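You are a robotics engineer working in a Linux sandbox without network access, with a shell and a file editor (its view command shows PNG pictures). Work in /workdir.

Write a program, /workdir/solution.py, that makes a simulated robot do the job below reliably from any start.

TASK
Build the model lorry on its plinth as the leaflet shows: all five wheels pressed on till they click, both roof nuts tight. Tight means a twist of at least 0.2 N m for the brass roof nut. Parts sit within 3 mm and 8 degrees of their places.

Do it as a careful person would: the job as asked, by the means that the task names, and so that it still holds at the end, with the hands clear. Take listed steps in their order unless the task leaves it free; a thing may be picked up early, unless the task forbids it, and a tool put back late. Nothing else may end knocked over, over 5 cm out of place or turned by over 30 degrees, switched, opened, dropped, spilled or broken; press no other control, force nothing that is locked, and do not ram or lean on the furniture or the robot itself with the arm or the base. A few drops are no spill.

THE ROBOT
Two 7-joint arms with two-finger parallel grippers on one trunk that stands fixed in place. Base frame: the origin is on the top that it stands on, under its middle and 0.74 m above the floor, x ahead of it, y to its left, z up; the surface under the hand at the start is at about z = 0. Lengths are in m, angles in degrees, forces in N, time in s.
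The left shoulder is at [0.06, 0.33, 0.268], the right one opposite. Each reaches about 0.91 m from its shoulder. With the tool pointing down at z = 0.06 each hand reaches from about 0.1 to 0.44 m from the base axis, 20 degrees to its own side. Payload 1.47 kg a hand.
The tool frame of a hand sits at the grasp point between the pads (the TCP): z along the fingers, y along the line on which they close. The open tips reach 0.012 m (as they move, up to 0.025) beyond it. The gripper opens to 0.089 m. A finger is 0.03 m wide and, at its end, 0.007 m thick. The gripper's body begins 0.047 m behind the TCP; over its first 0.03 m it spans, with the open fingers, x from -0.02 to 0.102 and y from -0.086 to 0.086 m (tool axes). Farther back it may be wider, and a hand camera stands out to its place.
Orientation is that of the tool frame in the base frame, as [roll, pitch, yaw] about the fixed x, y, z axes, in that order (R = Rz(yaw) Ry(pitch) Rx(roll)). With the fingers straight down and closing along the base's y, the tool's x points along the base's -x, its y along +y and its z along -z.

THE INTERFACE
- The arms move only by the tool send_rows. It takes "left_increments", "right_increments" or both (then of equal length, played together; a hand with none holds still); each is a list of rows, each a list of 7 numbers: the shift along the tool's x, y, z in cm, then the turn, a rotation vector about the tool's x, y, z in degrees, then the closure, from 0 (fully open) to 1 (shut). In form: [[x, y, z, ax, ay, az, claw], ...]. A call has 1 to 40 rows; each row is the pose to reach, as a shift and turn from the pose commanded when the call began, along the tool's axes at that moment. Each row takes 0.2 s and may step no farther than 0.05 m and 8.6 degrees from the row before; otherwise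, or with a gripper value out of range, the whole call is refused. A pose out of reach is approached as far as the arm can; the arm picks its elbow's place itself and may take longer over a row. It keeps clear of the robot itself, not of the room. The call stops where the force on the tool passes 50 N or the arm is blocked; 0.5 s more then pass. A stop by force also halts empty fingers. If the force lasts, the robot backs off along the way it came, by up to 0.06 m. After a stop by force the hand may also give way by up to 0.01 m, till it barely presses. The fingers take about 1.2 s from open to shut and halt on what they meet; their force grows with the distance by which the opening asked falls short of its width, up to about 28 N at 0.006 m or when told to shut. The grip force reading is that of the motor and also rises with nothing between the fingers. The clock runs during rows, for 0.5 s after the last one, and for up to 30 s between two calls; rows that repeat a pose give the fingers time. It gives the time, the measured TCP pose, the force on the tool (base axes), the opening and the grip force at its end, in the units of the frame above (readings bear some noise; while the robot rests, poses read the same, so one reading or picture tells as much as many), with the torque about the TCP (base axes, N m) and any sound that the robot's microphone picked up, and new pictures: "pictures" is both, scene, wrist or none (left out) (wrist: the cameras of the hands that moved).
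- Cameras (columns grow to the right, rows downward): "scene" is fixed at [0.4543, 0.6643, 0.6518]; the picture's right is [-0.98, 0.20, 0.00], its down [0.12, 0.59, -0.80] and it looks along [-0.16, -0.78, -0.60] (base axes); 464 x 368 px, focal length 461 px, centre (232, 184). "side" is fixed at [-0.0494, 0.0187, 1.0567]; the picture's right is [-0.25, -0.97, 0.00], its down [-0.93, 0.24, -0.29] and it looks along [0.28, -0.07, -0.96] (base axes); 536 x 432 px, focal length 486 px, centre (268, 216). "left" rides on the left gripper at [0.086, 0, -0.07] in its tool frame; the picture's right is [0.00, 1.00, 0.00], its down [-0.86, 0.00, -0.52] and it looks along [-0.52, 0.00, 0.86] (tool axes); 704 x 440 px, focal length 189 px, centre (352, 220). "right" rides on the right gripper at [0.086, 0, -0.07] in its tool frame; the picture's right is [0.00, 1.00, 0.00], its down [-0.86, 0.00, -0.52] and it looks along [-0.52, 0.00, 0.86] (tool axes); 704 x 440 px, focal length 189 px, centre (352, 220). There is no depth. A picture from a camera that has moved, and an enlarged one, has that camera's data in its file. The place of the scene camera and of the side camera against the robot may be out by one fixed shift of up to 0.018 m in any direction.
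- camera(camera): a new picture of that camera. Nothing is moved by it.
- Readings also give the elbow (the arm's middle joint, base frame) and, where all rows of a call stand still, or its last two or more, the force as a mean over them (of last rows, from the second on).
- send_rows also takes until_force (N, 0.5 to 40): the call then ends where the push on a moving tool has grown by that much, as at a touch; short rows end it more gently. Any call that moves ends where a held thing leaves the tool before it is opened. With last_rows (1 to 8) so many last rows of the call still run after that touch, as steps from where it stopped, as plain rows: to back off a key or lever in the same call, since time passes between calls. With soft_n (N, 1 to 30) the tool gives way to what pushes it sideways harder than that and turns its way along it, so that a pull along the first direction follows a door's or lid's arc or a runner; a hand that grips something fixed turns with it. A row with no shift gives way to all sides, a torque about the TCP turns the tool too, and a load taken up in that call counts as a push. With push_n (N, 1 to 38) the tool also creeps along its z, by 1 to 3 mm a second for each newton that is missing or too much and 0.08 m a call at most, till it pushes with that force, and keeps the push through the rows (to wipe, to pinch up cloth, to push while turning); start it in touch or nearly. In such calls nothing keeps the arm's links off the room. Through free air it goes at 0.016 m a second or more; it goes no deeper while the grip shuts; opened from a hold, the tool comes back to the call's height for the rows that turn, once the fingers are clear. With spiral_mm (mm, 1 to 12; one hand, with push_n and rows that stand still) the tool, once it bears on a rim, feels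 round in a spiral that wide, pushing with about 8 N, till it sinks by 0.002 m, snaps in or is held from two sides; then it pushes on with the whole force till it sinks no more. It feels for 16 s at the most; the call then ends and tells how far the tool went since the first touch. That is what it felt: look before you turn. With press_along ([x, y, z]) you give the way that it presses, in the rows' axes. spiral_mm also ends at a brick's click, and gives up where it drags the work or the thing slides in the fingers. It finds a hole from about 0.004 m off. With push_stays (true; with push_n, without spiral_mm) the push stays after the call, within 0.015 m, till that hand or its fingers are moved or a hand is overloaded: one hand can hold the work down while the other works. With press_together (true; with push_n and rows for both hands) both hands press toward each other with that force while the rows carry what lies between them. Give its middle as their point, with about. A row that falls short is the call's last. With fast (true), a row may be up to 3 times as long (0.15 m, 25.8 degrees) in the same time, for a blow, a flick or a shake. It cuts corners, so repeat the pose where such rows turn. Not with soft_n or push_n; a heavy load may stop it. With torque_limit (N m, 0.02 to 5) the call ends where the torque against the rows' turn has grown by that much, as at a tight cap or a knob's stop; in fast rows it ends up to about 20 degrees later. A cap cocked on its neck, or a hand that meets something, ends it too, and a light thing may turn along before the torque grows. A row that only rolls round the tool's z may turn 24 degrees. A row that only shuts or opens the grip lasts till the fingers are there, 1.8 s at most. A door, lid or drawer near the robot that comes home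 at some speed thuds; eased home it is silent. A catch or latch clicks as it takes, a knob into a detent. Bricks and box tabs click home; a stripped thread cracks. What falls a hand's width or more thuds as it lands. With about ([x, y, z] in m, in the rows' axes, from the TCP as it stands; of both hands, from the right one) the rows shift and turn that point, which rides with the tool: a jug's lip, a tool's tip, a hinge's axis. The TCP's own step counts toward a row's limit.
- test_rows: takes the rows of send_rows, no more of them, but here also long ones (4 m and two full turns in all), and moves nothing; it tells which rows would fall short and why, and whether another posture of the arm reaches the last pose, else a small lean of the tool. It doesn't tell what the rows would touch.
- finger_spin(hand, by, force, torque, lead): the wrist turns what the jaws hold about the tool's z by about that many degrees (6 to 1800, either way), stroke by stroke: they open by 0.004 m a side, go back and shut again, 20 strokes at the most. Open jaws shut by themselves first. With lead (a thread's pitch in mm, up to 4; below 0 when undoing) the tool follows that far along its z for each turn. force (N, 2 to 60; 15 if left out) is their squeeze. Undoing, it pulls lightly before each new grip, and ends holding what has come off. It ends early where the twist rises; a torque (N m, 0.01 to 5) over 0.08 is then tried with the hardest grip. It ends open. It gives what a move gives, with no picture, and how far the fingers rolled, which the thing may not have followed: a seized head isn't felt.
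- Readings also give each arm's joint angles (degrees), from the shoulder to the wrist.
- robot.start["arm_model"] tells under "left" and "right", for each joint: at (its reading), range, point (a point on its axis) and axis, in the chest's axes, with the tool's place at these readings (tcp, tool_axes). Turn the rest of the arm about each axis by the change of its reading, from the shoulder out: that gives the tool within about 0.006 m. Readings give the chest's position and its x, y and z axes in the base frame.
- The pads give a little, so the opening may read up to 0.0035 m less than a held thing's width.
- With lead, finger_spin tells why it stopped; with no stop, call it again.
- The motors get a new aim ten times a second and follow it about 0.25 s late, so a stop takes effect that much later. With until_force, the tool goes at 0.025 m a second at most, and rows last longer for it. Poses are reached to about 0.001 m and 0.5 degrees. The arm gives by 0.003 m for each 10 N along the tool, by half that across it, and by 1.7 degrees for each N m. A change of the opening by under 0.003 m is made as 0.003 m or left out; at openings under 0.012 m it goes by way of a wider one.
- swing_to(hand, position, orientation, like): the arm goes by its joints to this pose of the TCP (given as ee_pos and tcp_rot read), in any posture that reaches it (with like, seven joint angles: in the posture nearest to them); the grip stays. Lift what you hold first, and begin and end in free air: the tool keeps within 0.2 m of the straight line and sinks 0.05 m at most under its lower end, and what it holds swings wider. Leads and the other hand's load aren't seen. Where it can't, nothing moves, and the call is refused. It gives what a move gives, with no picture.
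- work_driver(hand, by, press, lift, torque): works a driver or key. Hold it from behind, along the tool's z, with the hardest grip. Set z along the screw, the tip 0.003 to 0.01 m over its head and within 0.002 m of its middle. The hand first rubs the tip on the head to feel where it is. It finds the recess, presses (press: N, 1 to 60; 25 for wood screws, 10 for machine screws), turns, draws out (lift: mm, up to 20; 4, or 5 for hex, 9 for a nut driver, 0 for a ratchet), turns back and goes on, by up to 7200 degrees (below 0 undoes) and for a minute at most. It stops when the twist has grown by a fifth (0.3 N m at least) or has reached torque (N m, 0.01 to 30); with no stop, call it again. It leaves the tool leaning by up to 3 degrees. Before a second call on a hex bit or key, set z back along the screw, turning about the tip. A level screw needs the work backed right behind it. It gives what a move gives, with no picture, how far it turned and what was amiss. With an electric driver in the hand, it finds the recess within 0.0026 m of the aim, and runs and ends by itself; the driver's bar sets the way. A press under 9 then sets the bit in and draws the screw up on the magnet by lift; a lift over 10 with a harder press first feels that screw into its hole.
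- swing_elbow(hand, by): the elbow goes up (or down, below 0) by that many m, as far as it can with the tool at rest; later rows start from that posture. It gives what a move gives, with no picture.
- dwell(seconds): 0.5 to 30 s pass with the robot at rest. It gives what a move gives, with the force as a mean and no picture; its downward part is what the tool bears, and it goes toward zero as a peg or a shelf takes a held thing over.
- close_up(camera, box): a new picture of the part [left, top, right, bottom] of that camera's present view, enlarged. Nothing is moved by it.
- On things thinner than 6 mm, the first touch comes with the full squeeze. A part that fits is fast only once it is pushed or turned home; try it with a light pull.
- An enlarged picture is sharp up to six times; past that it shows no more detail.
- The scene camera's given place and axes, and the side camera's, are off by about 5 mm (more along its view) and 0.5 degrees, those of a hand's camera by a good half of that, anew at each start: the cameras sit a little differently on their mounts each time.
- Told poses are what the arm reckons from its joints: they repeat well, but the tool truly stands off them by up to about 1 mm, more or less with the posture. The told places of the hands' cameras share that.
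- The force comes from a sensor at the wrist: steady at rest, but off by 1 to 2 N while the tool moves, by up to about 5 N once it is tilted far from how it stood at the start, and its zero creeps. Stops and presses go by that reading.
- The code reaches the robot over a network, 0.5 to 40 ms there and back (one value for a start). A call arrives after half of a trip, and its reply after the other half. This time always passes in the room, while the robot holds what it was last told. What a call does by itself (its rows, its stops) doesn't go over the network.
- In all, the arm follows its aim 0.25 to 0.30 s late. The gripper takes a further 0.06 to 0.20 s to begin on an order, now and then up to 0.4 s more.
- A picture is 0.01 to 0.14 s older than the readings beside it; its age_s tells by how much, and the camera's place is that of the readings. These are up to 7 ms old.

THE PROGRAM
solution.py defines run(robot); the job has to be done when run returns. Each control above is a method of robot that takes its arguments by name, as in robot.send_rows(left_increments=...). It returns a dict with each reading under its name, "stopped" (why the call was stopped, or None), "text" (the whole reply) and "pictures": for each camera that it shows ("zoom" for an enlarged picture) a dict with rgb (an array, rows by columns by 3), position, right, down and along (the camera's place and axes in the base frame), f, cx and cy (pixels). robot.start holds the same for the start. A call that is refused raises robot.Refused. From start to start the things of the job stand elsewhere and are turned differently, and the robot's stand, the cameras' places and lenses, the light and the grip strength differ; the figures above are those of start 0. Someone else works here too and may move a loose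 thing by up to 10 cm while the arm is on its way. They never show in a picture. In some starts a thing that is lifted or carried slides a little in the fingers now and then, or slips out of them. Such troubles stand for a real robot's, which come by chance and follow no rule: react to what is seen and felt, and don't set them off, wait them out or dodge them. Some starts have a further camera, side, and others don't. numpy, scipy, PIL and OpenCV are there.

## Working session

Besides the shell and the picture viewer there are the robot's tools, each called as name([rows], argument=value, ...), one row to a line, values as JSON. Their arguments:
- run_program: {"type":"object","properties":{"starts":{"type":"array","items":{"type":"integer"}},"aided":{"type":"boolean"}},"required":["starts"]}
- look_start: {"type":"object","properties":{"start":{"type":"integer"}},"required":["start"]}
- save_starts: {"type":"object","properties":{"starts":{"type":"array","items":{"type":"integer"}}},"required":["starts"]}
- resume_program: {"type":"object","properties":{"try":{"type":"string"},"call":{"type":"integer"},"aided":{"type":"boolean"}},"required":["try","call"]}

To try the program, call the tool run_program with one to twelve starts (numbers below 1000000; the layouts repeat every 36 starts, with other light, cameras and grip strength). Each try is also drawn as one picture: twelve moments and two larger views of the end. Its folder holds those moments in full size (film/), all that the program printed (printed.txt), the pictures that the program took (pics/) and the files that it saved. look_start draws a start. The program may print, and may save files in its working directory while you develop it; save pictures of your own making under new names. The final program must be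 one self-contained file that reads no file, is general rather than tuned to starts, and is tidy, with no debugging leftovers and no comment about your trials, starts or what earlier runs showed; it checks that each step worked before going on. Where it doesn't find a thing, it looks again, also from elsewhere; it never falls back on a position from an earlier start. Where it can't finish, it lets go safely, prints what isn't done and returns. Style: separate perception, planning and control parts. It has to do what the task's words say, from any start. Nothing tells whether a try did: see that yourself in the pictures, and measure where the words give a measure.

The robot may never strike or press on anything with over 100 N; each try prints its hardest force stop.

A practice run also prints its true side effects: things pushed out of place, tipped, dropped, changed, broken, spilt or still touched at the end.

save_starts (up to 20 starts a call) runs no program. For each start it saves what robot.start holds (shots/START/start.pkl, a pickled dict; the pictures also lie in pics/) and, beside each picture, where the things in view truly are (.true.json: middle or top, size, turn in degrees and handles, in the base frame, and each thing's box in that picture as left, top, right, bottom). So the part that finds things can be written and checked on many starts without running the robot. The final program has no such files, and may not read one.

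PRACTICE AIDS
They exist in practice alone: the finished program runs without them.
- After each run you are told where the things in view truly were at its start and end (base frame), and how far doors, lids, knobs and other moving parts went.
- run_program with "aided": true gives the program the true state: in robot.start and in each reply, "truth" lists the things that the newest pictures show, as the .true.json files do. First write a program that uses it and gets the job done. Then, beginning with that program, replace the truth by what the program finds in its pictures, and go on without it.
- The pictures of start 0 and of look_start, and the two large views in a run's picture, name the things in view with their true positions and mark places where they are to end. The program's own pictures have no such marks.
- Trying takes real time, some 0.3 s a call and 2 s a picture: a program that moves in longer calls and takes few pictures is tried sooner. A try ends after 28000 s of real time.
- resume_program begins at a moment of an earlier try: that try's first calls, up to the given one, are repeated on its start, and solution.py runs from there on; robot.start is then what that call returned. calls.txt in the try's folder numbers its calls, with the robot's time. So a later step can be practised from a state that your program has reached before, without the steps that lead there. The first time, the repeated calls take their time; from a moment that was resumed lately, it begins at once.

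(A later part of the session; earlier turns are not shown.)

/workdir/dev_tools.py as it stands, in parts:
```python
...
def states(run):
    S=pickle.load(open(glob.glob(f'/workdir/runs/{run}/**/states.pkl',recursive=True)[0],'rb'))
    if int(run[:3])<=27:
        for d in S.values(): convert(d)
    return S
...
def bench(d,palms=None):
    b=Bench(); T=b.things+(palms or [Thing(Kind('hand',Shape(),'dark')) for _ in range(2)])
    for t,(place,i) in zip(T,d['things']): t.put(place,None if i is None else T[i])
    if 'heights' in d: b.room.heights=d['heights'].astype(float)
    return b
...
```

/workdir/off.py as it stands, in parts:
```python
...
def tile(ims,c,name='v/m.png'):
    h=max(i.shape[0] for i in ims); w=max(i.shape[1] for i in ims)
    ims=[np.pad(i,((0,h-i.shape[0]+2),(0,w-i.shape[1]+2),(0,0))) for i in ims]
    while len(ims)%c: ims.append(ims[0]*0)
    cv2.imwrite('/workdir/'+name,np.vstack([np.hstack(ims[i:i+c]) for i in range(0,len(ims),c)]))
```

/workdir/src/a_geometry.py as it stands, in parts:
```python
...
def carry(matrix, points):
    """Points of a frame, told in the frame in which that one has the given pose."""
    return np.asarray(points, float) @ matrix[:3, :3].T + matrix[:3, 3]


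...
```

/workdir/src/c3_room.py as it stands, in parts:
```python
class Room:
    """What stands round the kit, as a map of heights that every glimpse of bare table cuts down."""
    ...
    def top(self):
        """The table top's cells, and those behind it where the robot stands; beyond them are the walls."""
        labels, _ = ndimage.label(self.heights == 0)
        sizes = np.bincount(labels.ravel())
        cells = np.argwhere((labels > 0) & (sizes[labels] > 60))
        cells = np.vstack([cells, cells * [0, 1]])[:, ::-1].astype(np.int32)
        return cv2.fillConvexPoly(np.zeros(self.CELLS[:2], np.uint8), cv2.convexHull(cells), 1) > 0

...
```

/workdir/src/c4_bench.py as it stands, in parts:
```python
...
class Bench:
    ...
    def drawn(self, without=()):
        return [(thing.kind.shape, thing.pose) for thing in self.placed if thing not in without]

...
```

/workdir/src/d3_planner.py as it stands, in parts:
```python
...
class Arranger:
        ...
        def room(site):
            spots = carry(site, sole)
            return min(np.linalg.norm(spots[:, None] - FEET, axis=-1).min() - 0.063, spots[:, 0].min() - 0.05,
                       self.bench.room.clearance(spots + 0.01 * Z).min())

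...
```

View /workdir/v/m.png

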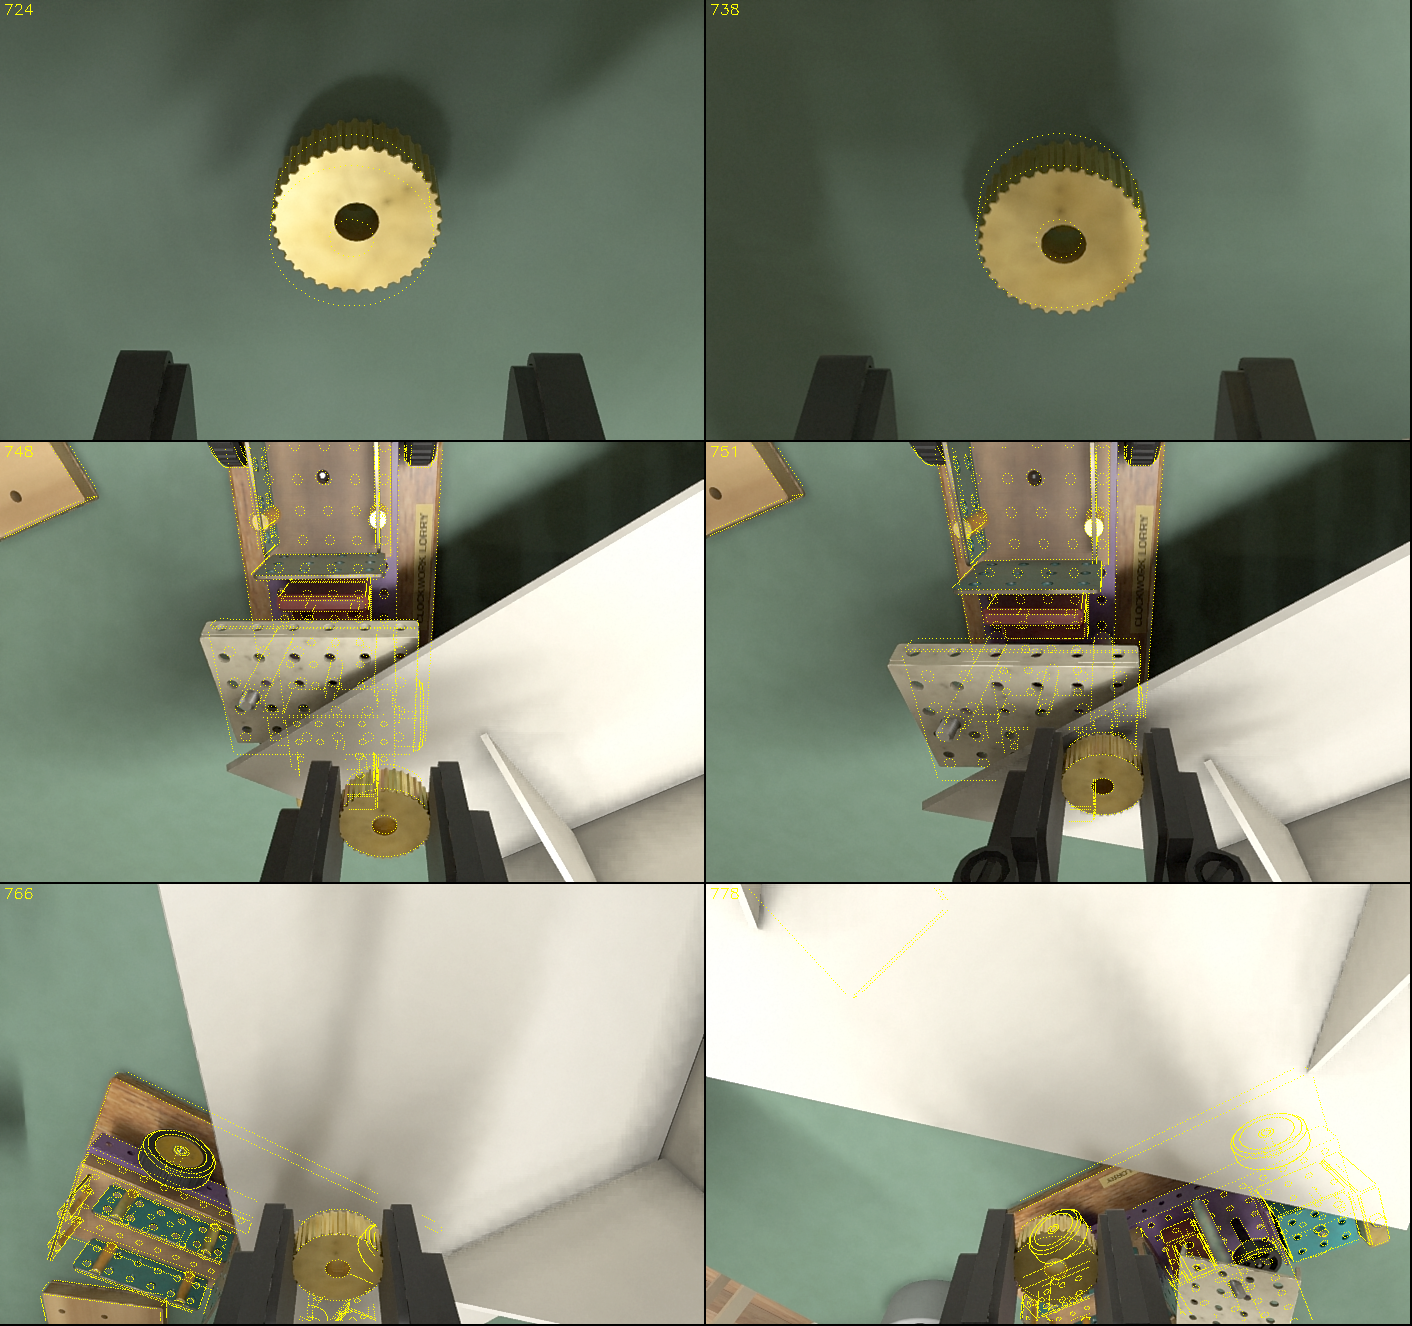

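```bash
cd /workdir && export OMP_NUM_THREADS=1; cat > exp/vroom.py <<'E'
"""vroom.py run:key .. : the room maps"""
from lab import *
import dev_tools as D
ims=[]
for a in sys.argv[1:]:
    run,key=(a+':end').split(':')[:2]; d=D.states(run)[int(key) if key.isdigit() else key]; b=D.bench(d)
    h=b.room.heights; top=b.room.top(); im=cv2.applyColorMap((h/0.28*255).astype(np.uint8),cv2.COLORMAP_JET); im[~top]//=3
    S=4; im=cv2.resize(im,None,fx=S,fy=S,interpolation=cv2.INTER_NEAREST)
    for s,w in b.drawn():
        p=(carry(w,s.corners)-Room.CORNER)[:,1::-1]/Room.CELL*S+S/2; cv2.polylines(im,[cv2.convexHull(p.astype(np.int32))],True,(255,255,255),1)
    for x,y in((.06,.33),(.06,-.33),(0,0)): cv2.circle(im,(int((y+1.25)/Room.CELL*S),int((x+.45)/Room.CELL*S)),4*S,(0,0,0),2)
    im=im[::-1,::-1][20*S:95*S,30*S:165*S].copy(); cv2.putText(im,a,(3,14),0,.5,(255,255,255)); ims.append(im)
tile(ims,3)
E
python - <<'E'
import dev_tools as D
print(list(D.states('036_start22')))
E
python -m exp.vroom 036_start22:{48,293,329,450,728,744} 2>&1 | tail -3; grep "STEP 0" runs/036_start22/log.txt
```

```text
[90, 131, 173, 216, 266, 293, 304, 329, 407, 416, 425, 450, 460, 462, 464, 467, 469, 471, 475, 477, 482, 484, 486, 489, 494, 537, 544, 571, 595, 620, 645, 670, 677, 689, 715, 728, 744, 752, 761, 767, 773, 779, 785, 789, 799, 809, 819, 829, 840, 862, 890, 897, 907, 917, 931, 955, 1049, 1129, 1210, 'end']
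    run,key=(a+':end').split(':')[:2]; d=D.states(run)[int(key) if key.isdigit() else key]; b=D.bench(d)
                                         ~~~~~~~~~~~~~^^^^^^^^^^^^^^^^^^^^^^^^^^^^^^^^^^^^
KeyError: 48
90 STEP 0 wheel clock 92.7 real 256
```

```bash
cd /workdir && export OMP_NUM_THREADS=1; python -m exp.vroom 036_start22:{90,293,407,571,728,744} 2>&1 | tail -3; cp v/m.png v/a.png; python -m exp.show 036_start22 -n 720 731 732 733 2>&1 | tail -1; sed -n 1,22p runs/036_start22/log.txt | cut -c1-140 | grep -v identify
```

```text
4 mount [ 2.7  2.2 -3.8 -0.  -0.1 -0.1] 0.96
26 mount [ 0.1  0.4 -0.1 -0.1 -0.1 -0.3] 0.94
90 STEP 0 wheel clock 92.7 real 256
90   plan wheel [268. 235.  26.] to chassis w 43.3 tip [ 0. -8.  8.] total 0.59 right lean 0 [69 27  0 84  0 69 78] cost 0.00 ret 0.00 sweep
98     measure wheel rack s 0.60 m 0.000 c 0.83 [ 1.9 -0.   0.1  0.   0.  -0.1] 
98     measure wheel s 0.63 m 0.000 c 0.33 [-0.  -0.1 -0.1 -0.  -0.2  0.1] err [ 0.4 -0.  -0.5]
101     grip 43.6 (43.3) 26.2
102   put right lean 0 [ 50  -8   0 129   0  59 -25] cost 0.22 ret 0.00 sweep 0
107     measure wheel s 0.77 m 0.000 c 0.32 [-0.1 -0.4 -0.4  0.  -0.  -0. ] err [ 0.2 -0.8 -1. ]
```

View /workdir/v/a.png

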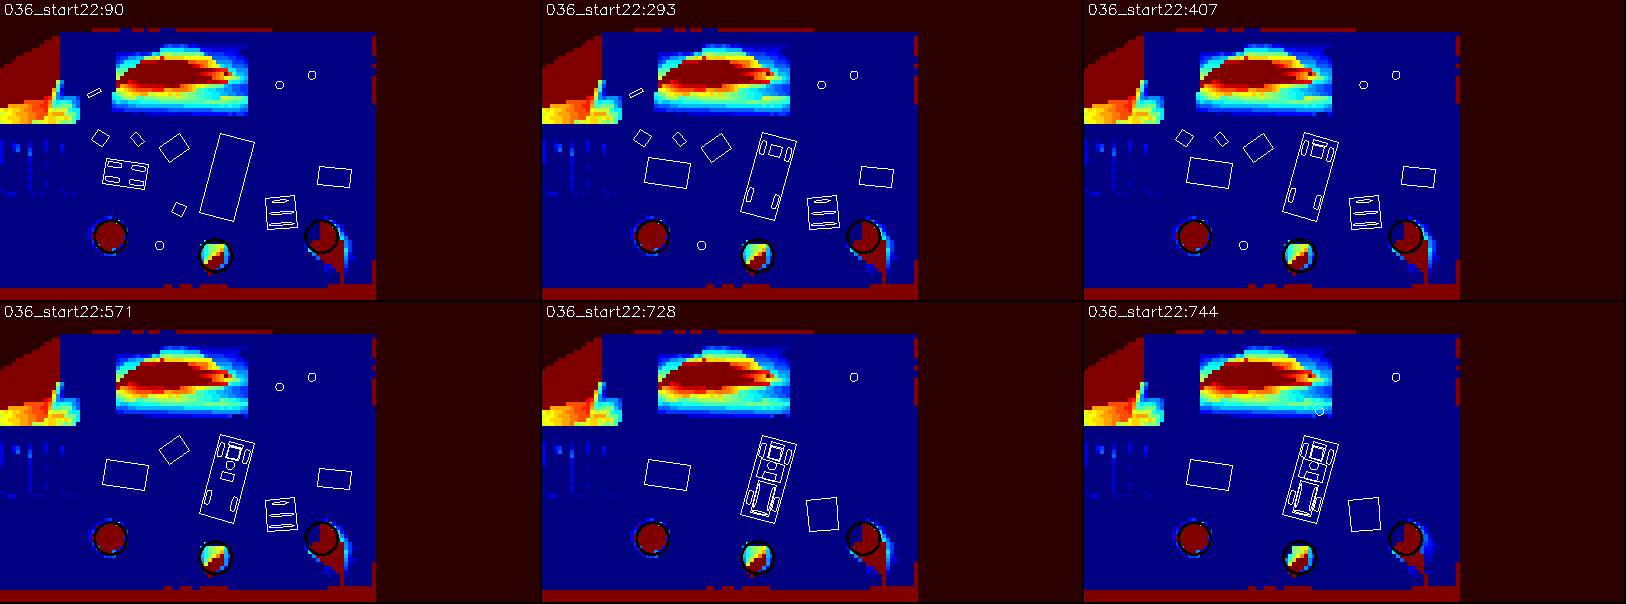

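View /workdir/runs/036_start22/film.png

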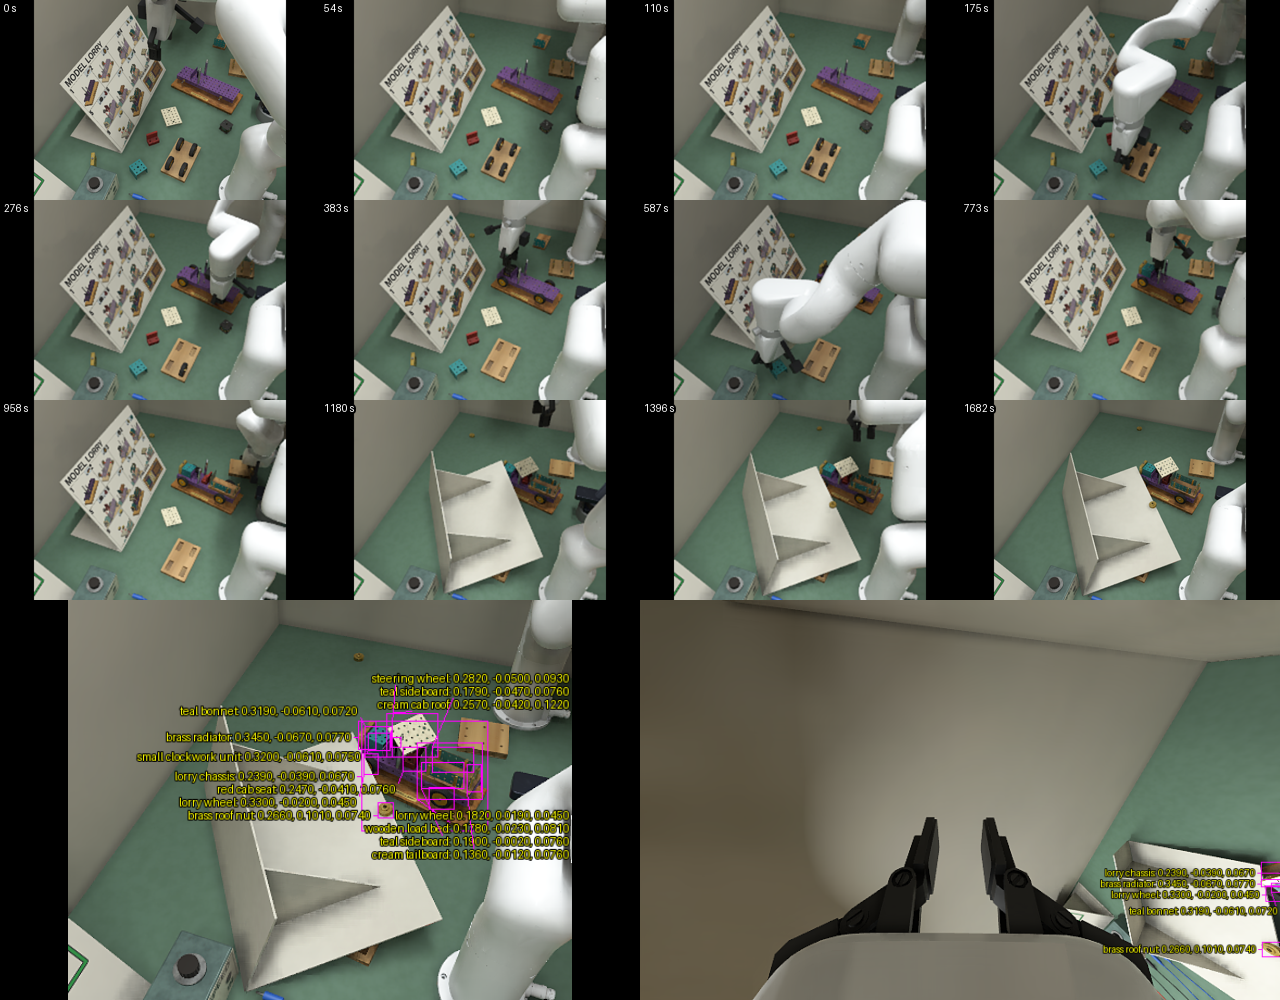

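```bash
cd /workdir && grep "SETBACK" runs/036_start11/log.txt | cut -c1-100 | head -8; awk '/STEP 15/,0' runs/036_start11/log.txt | cut -c1-150 | sed 's/; the commanded.*//' | head -32; echo ------5;  awk '/STEP 14/,0' runs/036_start5/log.txt | grep -v "stroke\|grip 2[34]\|pull" | cut -c1-150 | sed 's/; the commanded.*//' | head -50
```

```text
222 SETBACK the wheel is not where it was
235 SETBACK the right hand did not arrive: stopped in row 2 (right hand): the force on the tool chan
244 SETBACK the right hand did not arrive: stopped in row 2 (right hand): the force on the tool chan
256 SETBACK the left hand did not arrive: stopped in row 2 (left hand): the force on the tool change
265 SETBACK the left hand did not arrive: stopped in row 2 (left hand): the force on the tool change
274 SETBACK the left hand did not arrive: stopped in row 2 (left hand): the force on the tool change
294 SETBACK the wheel is not where it was
384 SETBACK the clockwork unit slipped from the right hand
789 STEP 15 nut clock 1077.5 real 2386
789   plan nut [424.  96.   6.] to chassis w 24.2 tip [0. 0. 5.] total 0.31 right lean 0 [ 49  18   0  97   0  65 -41] cost 0.03 ret 0.00 sweep 0
795 SETBACK the right hand did not arrive: None
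795   plan nut [424.  96.   6.] to chassis w 24.2 tip [0. 0. 5.] total 0.32 right lean 0 [ 49  18   0  97   0  65 -11] cost 0.01 ret 0.00 sweep 0
796    ! send_rows stopped in row 4 (right hand): the held thing left the tool
801 SETBACK the right hand did not arrive: None
801   plan nut [424.  96.   6.] to chassis w 24.2 tip [0. 0. 5.] total 0.46 right lean 0 [49 18  0 97  0 65 19] cost 0.14 ret 0.00 sweep 0
802    ! send_rows stopped in row 4 (right hand): the held thing left the tool
807 SETBACK the right hand did not arrive: None
807   plan nut [424.  96.   6.] to chassis w 24.2 tip [0. 0. 5.] total 0.77 right lean 0 [ 49  18   0  97   0  65 139] cost 0.44 ret 0.00 sweep 0
808    ! send_rows stopped in row 4 (right hand): the held thing left the tool
813 SETBACK the right hand did not arrive: None
813   plan nut [424.  96.   6.] to chassis w 24.2 tip [0. 0. 5.] total 0.91 left lean 0 [-33  -6   0 126   0  59 -93] cost 0.43 ret 0.00 sweep 0
821 SETBACK the left hand did not arrive: None
821   plan nut [424.  96.   6.] to chassis w 24.2 tip [0. 0. 5.] total 0.83 left lean 0 [-33  -6   0 126   0  59 -63] cost 0.54 ret 0.00 sweep 0
822    ! send_rows stopped in row 4 (left hand): the held thing left the tool
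827 SETBACK the left hand did not arrive: None
827   plan nut [424.  96.   6.] to chassis w 24.2 tip [0. 0. 5.] total 1.13 left lean 0 [ -33   -6    0  126    0   59 -123] cost 0.82 ret 0.00 sweep 
828    ! send_rows stopped in row 5 (left hand): the held thing left the tool
833 SETBACK the left hand did not arrive: None
833   plan nut [424.  96.   6.] to chassis w 24.2 tip [0. 0. 5.] total 1.55 left lean 0 [-33  -6   0 126   0  59  57] cost 1.26 ret 0.00 sweep 0
834    ! send_rows stopped in row 5 (left hand): the held thing left the tool
839 SETBACK the left hand did not arrive: None
839   plan nut [424.  96.   6.] to chassis w 24.2 tip [0. 0. 5.] total 1.90 left lean 0 [-33  -6   0 126   0  59 -93] cost 1.55 ret 0.00 sweep 0
840    ! send_rows stopped in row 4 (left hand): the held thing left the tool
845 SETBACK the left hand did not arrive: None
845   plan nut [424.  96.   6.] to chassis w 24.2 tip [0. 0. 5.] total 1.93 left lean 0 [-33  -6   0 126   0  59 -63] cost 1.64 ret 0.00 sweep 0
851 SETBACK the left hand did not arrive: None
851   plan nut [424.  96.   6.] to chassis w 24.2 tip [0. 0. 5.] total 2.48 right lean 0 [ 49  18   0  97   0  65 -11] cost 1.95 ret 0.00 sweep 0
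852    ! send_rows stopped in row 4 (left hand): the held thing left the tool
860 SETBACK the right hand did not arrive: None
860   plan nut [424.  96.   6.] to chassis w 24.2 tip [0. 0. 5.] total 2.36 right lean 0 [49 18  0 97  0 65 19] cost 2.04 ret 0.00 sweep 0
------5
594 STEP 14 nut clock 734.3 real 1609
594   plan nut [ 354. -689.    7.] to chassis w 24.2 tip [0. 0. 5.] total 0.36 right lean 0 [-51   0   0 120   0  60  84] cost 0.00 ret 0.00 sweep 0
601     measure nut s 0.43 m 0.000 c 0.92 [-0.5 -2.2 -0.   0.2  0.2  0. ] err [-0.3  1.  -0.5]
605   put right lean 0 [ -17  -29    0  147    0   62 -139] cost 0.08 ret 0.00 sweep 300
610     measure nut s 0.69 m 0.000 c 0.95 [ 0.5 -0.8 -0.3  0.3  0.2 -0. ] err [ 0.7 -0.2 -1.2]
610     measure chassis s 0.71 m 0.000 c 0.75 [-0.   0.   0.3  0.2 -0.2  0. ] err [-0.3  0.2 -0.4]
613     measure nut s 0.68 m 0.000 c 0.97 [-0.   0.1  0.1 -0.1 -0.1 -0. ] err [ 0.3 -0.1 -0.9]
613     measure chassis s 0.66 m 0.000 c 0.72 [ 0.2  0.2  0.3  0.  -0.  -0. ] err [-0.   0.4 -0.1]
615     out 4.8 aside 0.9 turn 0.2 F [0.3 0.5 3.7] 
617     out 3.5 aside 1.1 turn 0.4 F [ 0.3 -0.7  5.7] 
625     measure chassis s 0.65 m 0.036 c 0.56 [-0.2 -0.   0.1  0.2 -0.1  0.1] err [-0.2  0.3 -0. ]
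625     measure nut s 0.54 m 0.000 c 0.96 [-0.1  0.3  0.6  1.2  1.1 -0. ] err [-0.3  0.2  0.2]
625   released out 5.0 aside 0.8 turn 1.5
625   put right lean 0 [ -17  -29    0  147    0   62 -137] cost 0.09 ret 0.00 sweep 300
631     measure chassis s 0.66 m 0.000 c 0.78 [ 0.3 -0.1  0.3  0.2 -0.3 -0.1] err [ 0.1  0.2 -0.5]
659    ! send_rows stopped in row 5 (right hand): the torque grew by the amount asked
664    ! send_rows stopped in row 5 (right hand): the torque grew by the amount asked
669     measure chassis s 0.62 m 0.003 c 0.78 [-0.6 -0.4  0.1 -0.2  0.   0.1] err [-0.5 -0.1 -0.4]
669     measure nut s 0.53 m 0.000 c 0.98 [ 0.3  0.5 -0.   0.1  0.8  0. ] err [-0.4  0.1  0.8]
669   released out -0.0 aside 0.6 turn 0.8
669 STEP 15 nut clock 864.8 real 1911
669   plan nut [392. 409.  10.] to TABLE [332.  25.  12.] w 24.2 tip [ 0. -4. 16.] total 2.43 right lean 41 [ 66  45   0  73   3  21 -18] cost 1.51 re
679     measure nut s 0.12 m 0.342 c 0.56 [-1.2  0.3 -0.3  3.1  3.7 -2.6] 
679 SETBACK the nut is not where it was
690     measure nut s 0.14 m 0.281 c 0.57 [ 0.4 -0.4 -0.   0.   0.  -0.2] 
692   identify 0.46 nut [389. 416.  15.] [ 0.7  0.7 -0.2] |
692   plan nut [389. 410.  13.] to TABLE [325.  28.   3.] w 24.2 tip [0. 2. 5.] total 4.01 right lean 45 [ 66  42   0  79  23  15 -45] cost 1.99 ret 0
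700     measure nut s 0.66 m 0.066 c 0.80 [  0.    0.6  -0.9 -12.2   0.    0. ] 
703     grip 0.0 (24.2) 23.0
704 SETBACK the fingers missed the nut
715     measure nut s 0.26 m 0.028 c 0.82 [-0.3 -1.2 -1.8 -0.8 -2.6  1.1] 
717   identify 0.55 nut [389. 448.  11.] [0.7 0.6 0.3] |
717   plan nut [389. 454.  13.] to TABLE [323.  23.   3.] w 24.2 tip [ 0. -5. 16.] total 2.65 left lean 21 [ 14 -34   0 156  20  45 -87] cost 1.18 ret
723     measure nut s 0.14 m 0.285 c 0.72 [ 0.7 -0.3 -0.   1.5 -0.3  0.8] 
723 SETBACK the nut is not where it was
732     measure nut s 0.15 m 0.113 c 0.73 [ 0.2  0.1  0.  -0.   0.  -2.3] 
733   identify 0.51 nut [387. 554.  13.] [ 1.  0. -0.] |
733   plan nut [387. 548.  12.] to TABLE [323.  23.   3.] w 24.2 tip [ 0. -5. 16.] total 2.58 left lean 15 [ 81 -31 -40 145 -38  54 155] cost 1.17 ret
739     measure nut s 0.18 m 0.208 c 0.78 [-0.7  0.7  0.  -0.1 -0.   0.7] 
739 SETBACK the nut is not where it was
748     measure nut s 0.39 m 0.022 c 0.36 [-0.8 -0.  -0.  -0.2  0.  -1.6] 
749   identify 0.45 nut [390. 400.  15.] [ 0.7  0.7 -0.2] |
749   plan nut [390. 407.  13.] to TABLE [325.  28.   3.] w 24.2 tip [0. 2. 5.] total 3.81 left lean 43 [ 41 -12   0 139 -39  79 -30] cost 2.66 ret 0.
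755     measure nut s 0.20 m 0.305 c 0.57 [ 0.3 -0.2  0.   1.5  0.2  1.1] 
755 SETBACK the nut is not where it was
765     measure nut s 0.62 m 0.050 c 0.44 [ 1.7 -1.9  0.  -0.1 -0.  -0.2] 
765   plan nut [391. 405.  13.] to TABLE [321.  21.   9.] w 13.0 tip [13. -3.  6.] total 2.75 left lean 17 [  24  -35    0  154  -19   55 -147] cost 0
771     measure nut s 0.35 m 0.175 c 0.57 [0.3 0.3 0.1 4.3 0.  0.2] 
771 SETBACK the nut is not where it was
781     measure nut s 0.63 m 0.047 c 0.46 [-0.8 -1.1  0.   0.  -0.  -0.2] 
```

```bash
cd /workdir && export OMP_NUM_THREADS=1; grep -n "nut" runs/036_start11/log.txt | grep -v measure | head -8 | cut -c1-130; awk '$1>=205 && $1<=300' runs/036_start11/log.txt | grep -v "measure ch"| cut -c1-150 | head -30; echo; grep -n "nut" runs/036_start5/log.txt | head -22 | cut -c1-130; python -m exp.show 036_start5 -n 679 700 723 | tail -1; cp v/m.png v/a.png; python -m exp.show 036_start11 793 212 215 222; python - <<'E'
import cv2,numpy as np
a=cv2.imread('/workdir/v/a.png'); b=cv2.imread('/workdir/v/m.png'); cv2.imwrite('/workdir/v/m.png',np.vstack([a,b]))
E
```

```text
6:9   identify 0.48 nut [ 565. -328.    0.] [0. 0. 1.] | 0.0 board rack
11:22   identify 0.63 nut [464. -56.   0.] [0. 0. 1.] | 0.0 load bed
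345:652   forgot nut
346:652 SETBACK the nut has been moved
355:685   identify 0.69 nut [424.  96.   0.] [-0. -0.  1.] |
366:699 STEP 14 nut clock 919.2 real 1989
367:699   plan nut [424.  96.   6.] to chassis w 24.2 tip [0. 0. 5.] total 0.36 right lean 0 [49 18  0 97  0 65  4] cost 0.02 ret 
370:705   plan nut [424.  96.   6.] to chassis w 24.2 tip [0. 0. 5.] total 0.34 right lean 0 [ 49  18   0  97   0  65 -26] cost 0.
205     measure wheel s 0.60 m 0.000 c 0.40 [-0.2 -0.   0.1 -0.   0.2 -0.1] err [ 1.   0.3 -1.6]
208     measure wheel s 0.55 m 0.000 c 0.42 [ 0.   0.  -0.1 -0.   0.2  0. ] err [ 0.9  0.4 -1.2]
208     out 11.6 aside 0.8 turn 0.4 F [ 2.1 -1.8 -1.5] 
210     measure wheel s 0.60 m 0.000 c 0.41 [-0.  -0.1  0.  -0.  -0.1  0. ] err [ 0.3  0.4 -1.5]
213     measure wheel s 0.50 m 0.000 c 0.44 [ 0.1  0.1 -0.1 -0.  -0.   0.1] err [ 1.2  0.7 -2.2]
213     out 12.7 aside 0.7 turn 0.6 F [ 2.9 -1.9 -1.2] 
215     measure wheel s 0.61 m 0.000 c 0.42 [-0.1 -0.   0.1 -0.  -0.  -0. ] err [ 0.8  0.2 -1.6]
218     measure wheel s 0.53 m 0.000 c 0.42 [ 0. -0.  0.  0.  0.  0.] err [ 1.   0.4 -1.4]
218     out 11.0 aside 0.8 turn 0.8 F [ 0.5 -0.1 -0.7] 
222     measure wheel s 0.32 m 0.000 c 0.37 [ 0.7 -0.3 -1.1  0.1  0.9 -2.2] err [-0.4 -1.6 -1.2]
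222 SETBACK the wheel is not where it was
227     measure wheel s 0.61 m 0.000 c 0.39 [ 1.4  0.8 -0.4  0.6 16.8  4.5] err [ 0.2 -0.4 -0.4]
227   put right lean 21 [ 27  -1   0 120  10  80 -64] cost 0.01 ret 0.00 sweep 0
235 SETBACK the right hand did not arrive: stopped in row 2 (right hand): the force on the tool changed by as much as was asked; the commanded pose no
235   put right lean 21 [ 27  -1   0 120  10  80 116] cost 0.46 ret 0.00 sweep 0
244 SETBACK the right hand did not arrive: stopped in row 2 (right hand): the force on the tool changed by as much as was asked; the commanded pose no
244   put left lean 21 [ -48   30    0   79  -15   86 -133] cost 0.96 ret 0.00 sweep 0
256 SETBACK the left hand did not arrive: stopped in row 2 (left hand): the force on the tool changed by as much as was asked; the commanded pose now 
256   put left lean 21 [-48  30   0  79 -15  87  47] cost 1.26 ret 0.00 sweep 0
265 SETBACK the left hand did not arrive: stopped in row 2 (left hand): the force on the tool changed by as much as was asked; the commanded pose now 
265   put left lean 21 [-48  30   0  79 -15  87  47] cost 2.30 ret 0.00 sweep 0
274 SETBACK the left hand did not arrive: stopped in row 2 (left hand): the force on the tool changed by as much as was asked; the commanded pose now 
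274   put left lean 21 [ -48   30    0   79  -15   87 -133] cost 2.76 ret 0.00 sweep 0
285   squeezed 54.5 0 [-2.9 -1.1  0.7]
288   squeezed 54.5 0 [ 0.2 -0.4  0. ]
291   squeezed 54.5 0 [-0.1  0.2  0.5]
294     measure wheel s 0.22 m 0.027 c 0.16 [-0.5  0.3  0.  -0.4  2.8 -1. ] 
294 SETBACK the wheel is not where it was

9:26   identify 0.55 nut [ 354. -702.    0.] [0. 0. 1.] | 0.0 chassis
10:26   identify 0.5 nut [ 339. -819.    0.] [0. 0. 1.] | 0.0 chassis
26:79   forgot nut
27:79 SETBACK the nut has been moved
28:110   identify 0.53 nut [393. 405.   5.] [0.6 0.  0.8] |
226:455   forgot nut
227:455 SETBACK the nut has been moved
228:460   identify 0.58 nut [ 354. -689.    0.] [0. 0. 1.] |
318:594 STEP 14 nut clock 734.3 real 1609
319:594   plan nut [ 354. -689.    7.] to chassis w 24.2 tip [0. 0. 5.] total 0.36 right lean 0 [-51   0   0 120   0  60  84] cost
320:601     measure nut s 0.43 m 0.000 c 0.92 [-0.5 -2.2 -0.   0.2  0.2  0. ] err [-0.3  1.  -0.5]
323:610     measure nut s 0.69 m 0.000 c 0.95 [ 0.5 -0.8 -0.3  0.3  0.2 -0. ] err [ 0.7 -0.2 -1.2]
325:613     measure nut s 0.68 m 0.000 c 0.97 [-0.   0.1  0.1 -0.1 -0.1 -0. ] err [ 0.3 -0.1 -0.9]
336:625     measure nut s 0.54 m 0.000 c 0.96 [-0.1  0.3  0.6  1.2  1.1 -0. ] err [-0.3  0.2  0.2]
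359:669     measure nut s 0.53 m 0.000 c 0.98 [ 0.3  0.5 -0.   0.1  0.8  0. ] err [-0.4  0.1  0.8]
361:669 STEP 15 nut clock 864.8 real 1911
362:669   plan nut [392. 409.  10.] to TABLE [332.  25.  12.] w 24.2 tip [ 0. -4. 16.] total 2.43 right lean 41 [ 66  45   0  73  
363:679     measure nut s 0.12 m 0.342 c 0.56 [-1.2  0.3 -0.3  3.1  3.7 -2.6] 
364:679 SETBACK the nut is not where it was
365:690     measure nut s 0.14 m 0.281 c 0.57 [ 0.4 -0.4 -0.   0.   0.  -0.2] 
366:692   identify 0.46 nut [389. 416.  15.] [ 0.7  0.7 -0.2] |
367:692   plan nut [389. 410.  13.] to TABLE [325.  28.   3.] w 24.2 tip [0. 2. 5.] total 4.01 right lean 45 [ 66  42   0  79  23 
```

View /workdir/v/m.png

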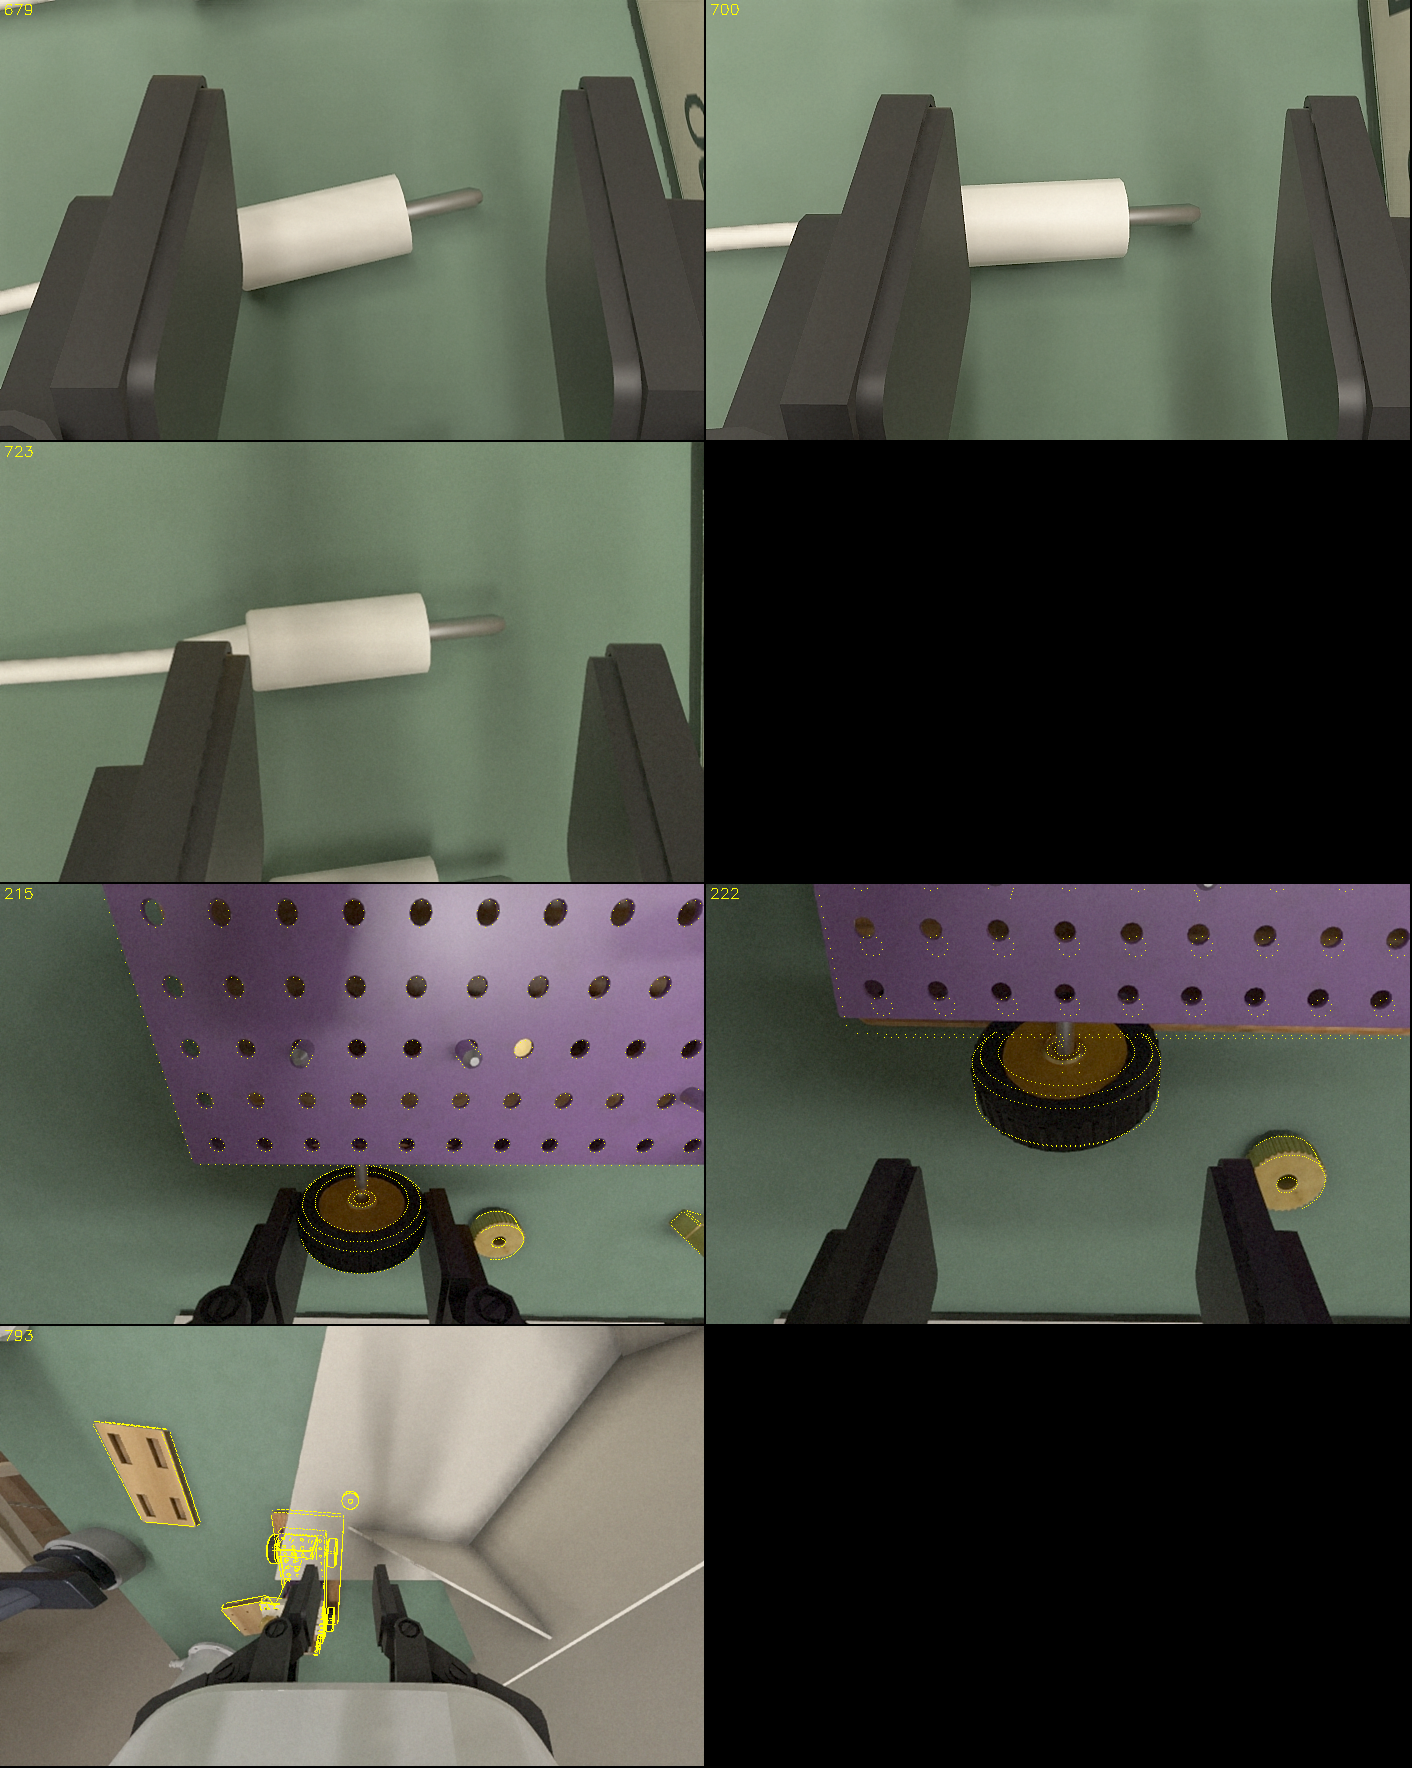

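```bash
cd /workdir
p(){ awk -v a=$2 -v b=$3 '$1>=a && $1<=b' runs/036_start$1/log.txt | cut -c1-165 | sed 's/; the commanded.*//; s/stopped in row . (\(left\|right\) hand): the force on the tool changed.*/TOUCH/'; echo ---; }; p 5 79 110; p 22 293 330 | grep -v "measure ch"; p 22 407 428 | grep -v "measure ch"; grep -B6 "SETBACK" runs/036_start38/log.txt | cut -c1-150; echo ---63; grep -B4 -A2 "SETBACK" runs/036_start63/log.txt | cut -c1-150; echo ---69;  grep -B3 -A2 "SETBACK" runs/036_start69/log.txt | cut -c1-150
```

```text
79   forgot nut
79 SETBACK the nut has been moved
110   identify 0.53 nut [393. 405.   5.] [0.6 0.  0.8] |
110   put right lean 0 [-27 -20   0 140   0  60 -11] cost 0.18 ret 0.00 sweep 0
---
293     measure clockwork unit s 0.76 m 0.000 c 0.80 [-0.8  0.  -0.8 -0.2  0.2  0.3] err [-0.1  0.2 -2. ]
293   released out -0.8 aside 0.4 turn 0.4
293 STEP 5 radiator clock 383.1 real 831
293 SETBACK no radiator can be brought to its place
293 SETBACK no radiator can be brought to its place
293   plan radiator [503. 374.  21.] to chassis w 44.0 tip [-5.  0.  8.] total 1.72 left lean 0 [  6  -3   0 123   0  60 161] cost 1.43 ret 0.00 sweep 0
302     measure radiator s 0.65 m 0.000 c 0.72 [-0.3  2.   0.3  0.3 -0.   0. ] err [-1.  -0.6  0.2]
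304 SETBACK the left hand did not arrive: TOUCH
304   plan radiator [503. 377.  21.] to chassis w 44.0 tip [ 3.  0. 10.] total 2.69 left lean 30 [ 10  22   0  90  -7  97 166] cost 1.96 ret 0.00 sweep 0
311     measure radiator s 0.86 m 0.000 c 0.78 [ 0.5 -0.2  0.1  0.1  0.  -0.2] err [-0.4 -0.7 -0. ]
314     grip 44.0 (44.0) 26.7
315   put left lean 30 [-46  28   0  82 -15  96 151] cost 0.65 ret 0.00 sweep 0
321     measure radiator s 0.64 m 0.000 c 0.84 [-3.8  0.9 -7.  -0.1 -0.8 -0.1] err [-2.7 -0.6 -4. ]
324     measure radiator s 0.52 m 0.000 c 0.53 [-0.7  0.2  0.3 -0.2 -0.6  0. ] err [-3.1 -0.2  0.2]
324     out 16.8 aside 0.2 turn 0.6 F [ 0.8 -0.3  0. ] 
326     out 0.4 aside 1.8 turn 0.2 F [ 3.5 -1.5  0. ] touch
329     measure radiator s 0.20 m 0.099 c 0.28 [ 0.1 -0.3  1.4  0.2  0.2  2.1] 
329 SETBACK the radiator is not where it was
---
407     measure radiator s 0.76 m 0.000 c 0.62 [-0.8  0.5  0.5  0.4 -0.1  0.1] err [-0.4  0.2  0.7]
407   released out 0.6 aside 0.6 turn 0.5
407 STEP 6 bonnet clock 564.9 real 1194
407   plan bonnet [362. 355.  16.] to chassis w 40.0 tip [ 0.  0. 11.] total 0.88 left lean 0 [  5 -33   0 150   0  63  38] cost 0.84 ret 0.00 sweep 0
414     measure bonnet s 0.75 m 0.000 c 0.69 [ 2.5 -0.2 -0.1 -0.   0.4  0. ] err [-0.5 -0.3 -0.6]
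416 SETBACK the left hand did not arrive: TOUCH
416   plan bonnet [364. 355.  16.] to chassis w 40.0 tip [ 0.  0. 11.] total 1.35 left lean 0 [   5  -32    0  149    0   63 -142] cost 1.29 ret 0.00 sweep 0
423     measure bonnet s 0.79 m 0.000 c 0.66 [ 0.8  0.3 -0.1 -0.  -0.3 -0.2] err [ 0.2  0.  -0.6]
425 SETBACK the left hand did not arrive: TOUCH
425   plan bonnet [365. 355.  16.] to chassis w 40.0 tip [ 8.  0. 28.] total 2.15 left lean 30 [ -48  -10   40  128   18   89 -162] cost 1.48 ret 0.00 sweep 0
---
67   put right lean 0 [ 59 -12   0 133   0  59 -93] cost 0.02 ret 0.00 sweep 0
72     measure seat s 0.57 m 0.000 c 0.70 [-0.2 -0.2 -0.5 -0.2  0.7  0.3] err [-1.2  0.2 -0.4]
77     measure seat s 0.54 m 0.000 c 0.68 [ 0.   0.1 -0.2 -0.1 -0.2 -0.1] err [-0.5 -0.3 -0. ]
77   released out -0.2 aside 0.1 turn 0.2
77   plan roof [ 425. -374.    5.] to TABLE [ 350. -113.    0.] w 56.0 tip [0. 0. 3.] total 0.85 right lean 0 [  -7  -18    0  139    0   60 -134] cos
84     measure roof s 0.63 m 0.000 c 0.72 [-2.7  0.9  0.   0.1  0.1 -0. ] err [-0.4  0.6  0. ]
86 SETBACK the right hand did not arrive: stopped in row 2 (right hand): the force on the tool changed by as much as was asked; the commanded pose now
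86   plan roof [ 423. -373.    5.] to TABLE [ 350. -113.    0.] w 76.2 tip [ 0. -8.  4.] total 1.08 right lean 0 [ -8 -20   0 140   0  60 135] cost 0.
90   forgot roof
90 SETBACK the roof has been moved
--
541     measure sideboard s 0.71 m 0.000 c 0.74 [-0.  -0.1  0.4  0.1 -0.1 -0. ] err [0.1 0.6 0.4]
541     measure chassis s 0.57 m 0.002 c 0.61 [ 0.2  0.8  0.4  0.9  0.  -0. ] err [ 0.2  0.7 -0.3]
541     measure load bed s 0.61 m 0.000 c 0.83 [-0.4  0.2 -0.   0.1 -0.1 -0.8] err [-0.1  0.2 -0.6]
544     measure sideboard s 0.00 m 0.000 c 0.50 [ 0.   0.1 -0.4 -0.1  0.1  0. ] err [-0.6  0.9 -0.2]
544     measure chassis s 0.53 m 0.159 c 0.26 [-0.5 -0.2 -1.1 -1.   0.1 -0. ] err [-0.3  0.7 -1.4]
544     measure load bed s 0.67 m 0.000 c 0.87 [-0.4  0.  -0.  -0.   0.1 -0.9] err [-0.5  0.3 -0.5]
544 SETBACK the sideboard is not as it was in the hand
---63
324   released out -0.2 aside 0.9 turn 0.2
324 STEP 7 steering wheel clock 477.3 real 1169
324   plan steering wheel [ 400. -269.    4.] to chassis w 26.0 tip [0. 0. 3.] total 0.44 right lean 0 [ 10 -23   0 143   0  60 -20] cost 0.00 ret 0.0
331     measure steering wheel s 0.16 m 0.609 c 0.25 [-0.1  0.7 -0.   0.  -0.  -0. ] 
331 SETBACK the steering wheel is not where it was
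335   identify 0.67 steering wheel [ 415. -214.    9.] [-0.  0. -1.] |
335   plan steering wheel [ 415. -214.    5.] to TABLE [272.  41.  13.] w 26.0 tip [ 0. 10. -7.] total 2.68 right lean 60 [ -14    2    0  130   50   
--
394   identify 0.22 steering wheel [384.  72.  13.] [1. 0. 0.] |
395   identify 0.61 steering wheel [246.  49.   9.] [-0.  0. -1.] |
395   plan steering wheel [246.  49.   5.] to TABLE [259.  41.  13.] w 26.0 tip [ 0. 10. -7.] total 3.04 right lean 60 [  43   56   40   55  -14  136 
403     measure steering wheel s 0.91 m 0.000 c 0.15 [ 2.4 -0.2 -0.  -0.3  0.1 -0. ] err [ 0.  -0.9 -0.5]
403 SETBACK the steering wheel is not where it was
412   identify 0.6 steering wheel [246.  49.   0.] [0. 0. 1.] |
412   plan steering wheel [246.  49.   4.] to chassis w 26.0 tip [0. 0. 3.] total 0.57 right lean 0 [  64   -8    0  129    0   59 -146] cost 0.00 ret
---69
546 STEP 14 nut clock 708.3 real 1627
546   plan nut [ 603. -749.    6.] to chassis w 24.2 tip [0. 0. 5.] total 0.58 right lean 0 [-38  51   0  44   0  85 112] cost 0.22 ret 0.00 sweep 0
553     measure nut s 0.09 m 1.000 c 0.02 [-0.3 -0.3 -0.   0.   0.   0. ] 
553 SETBACK the nut is not where it was
557   identify 0.68 nut [ 551. -793.    0.] [0. 0. 1.] |
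557   plan nut [ 551. -793.    6.] to chassis w 24.2 tip [0. 0. 5.] total 0.36 right lean 0 [-43  46   0  52   0  81  77] cost 0.00 ret 0.00 sweep 0
```

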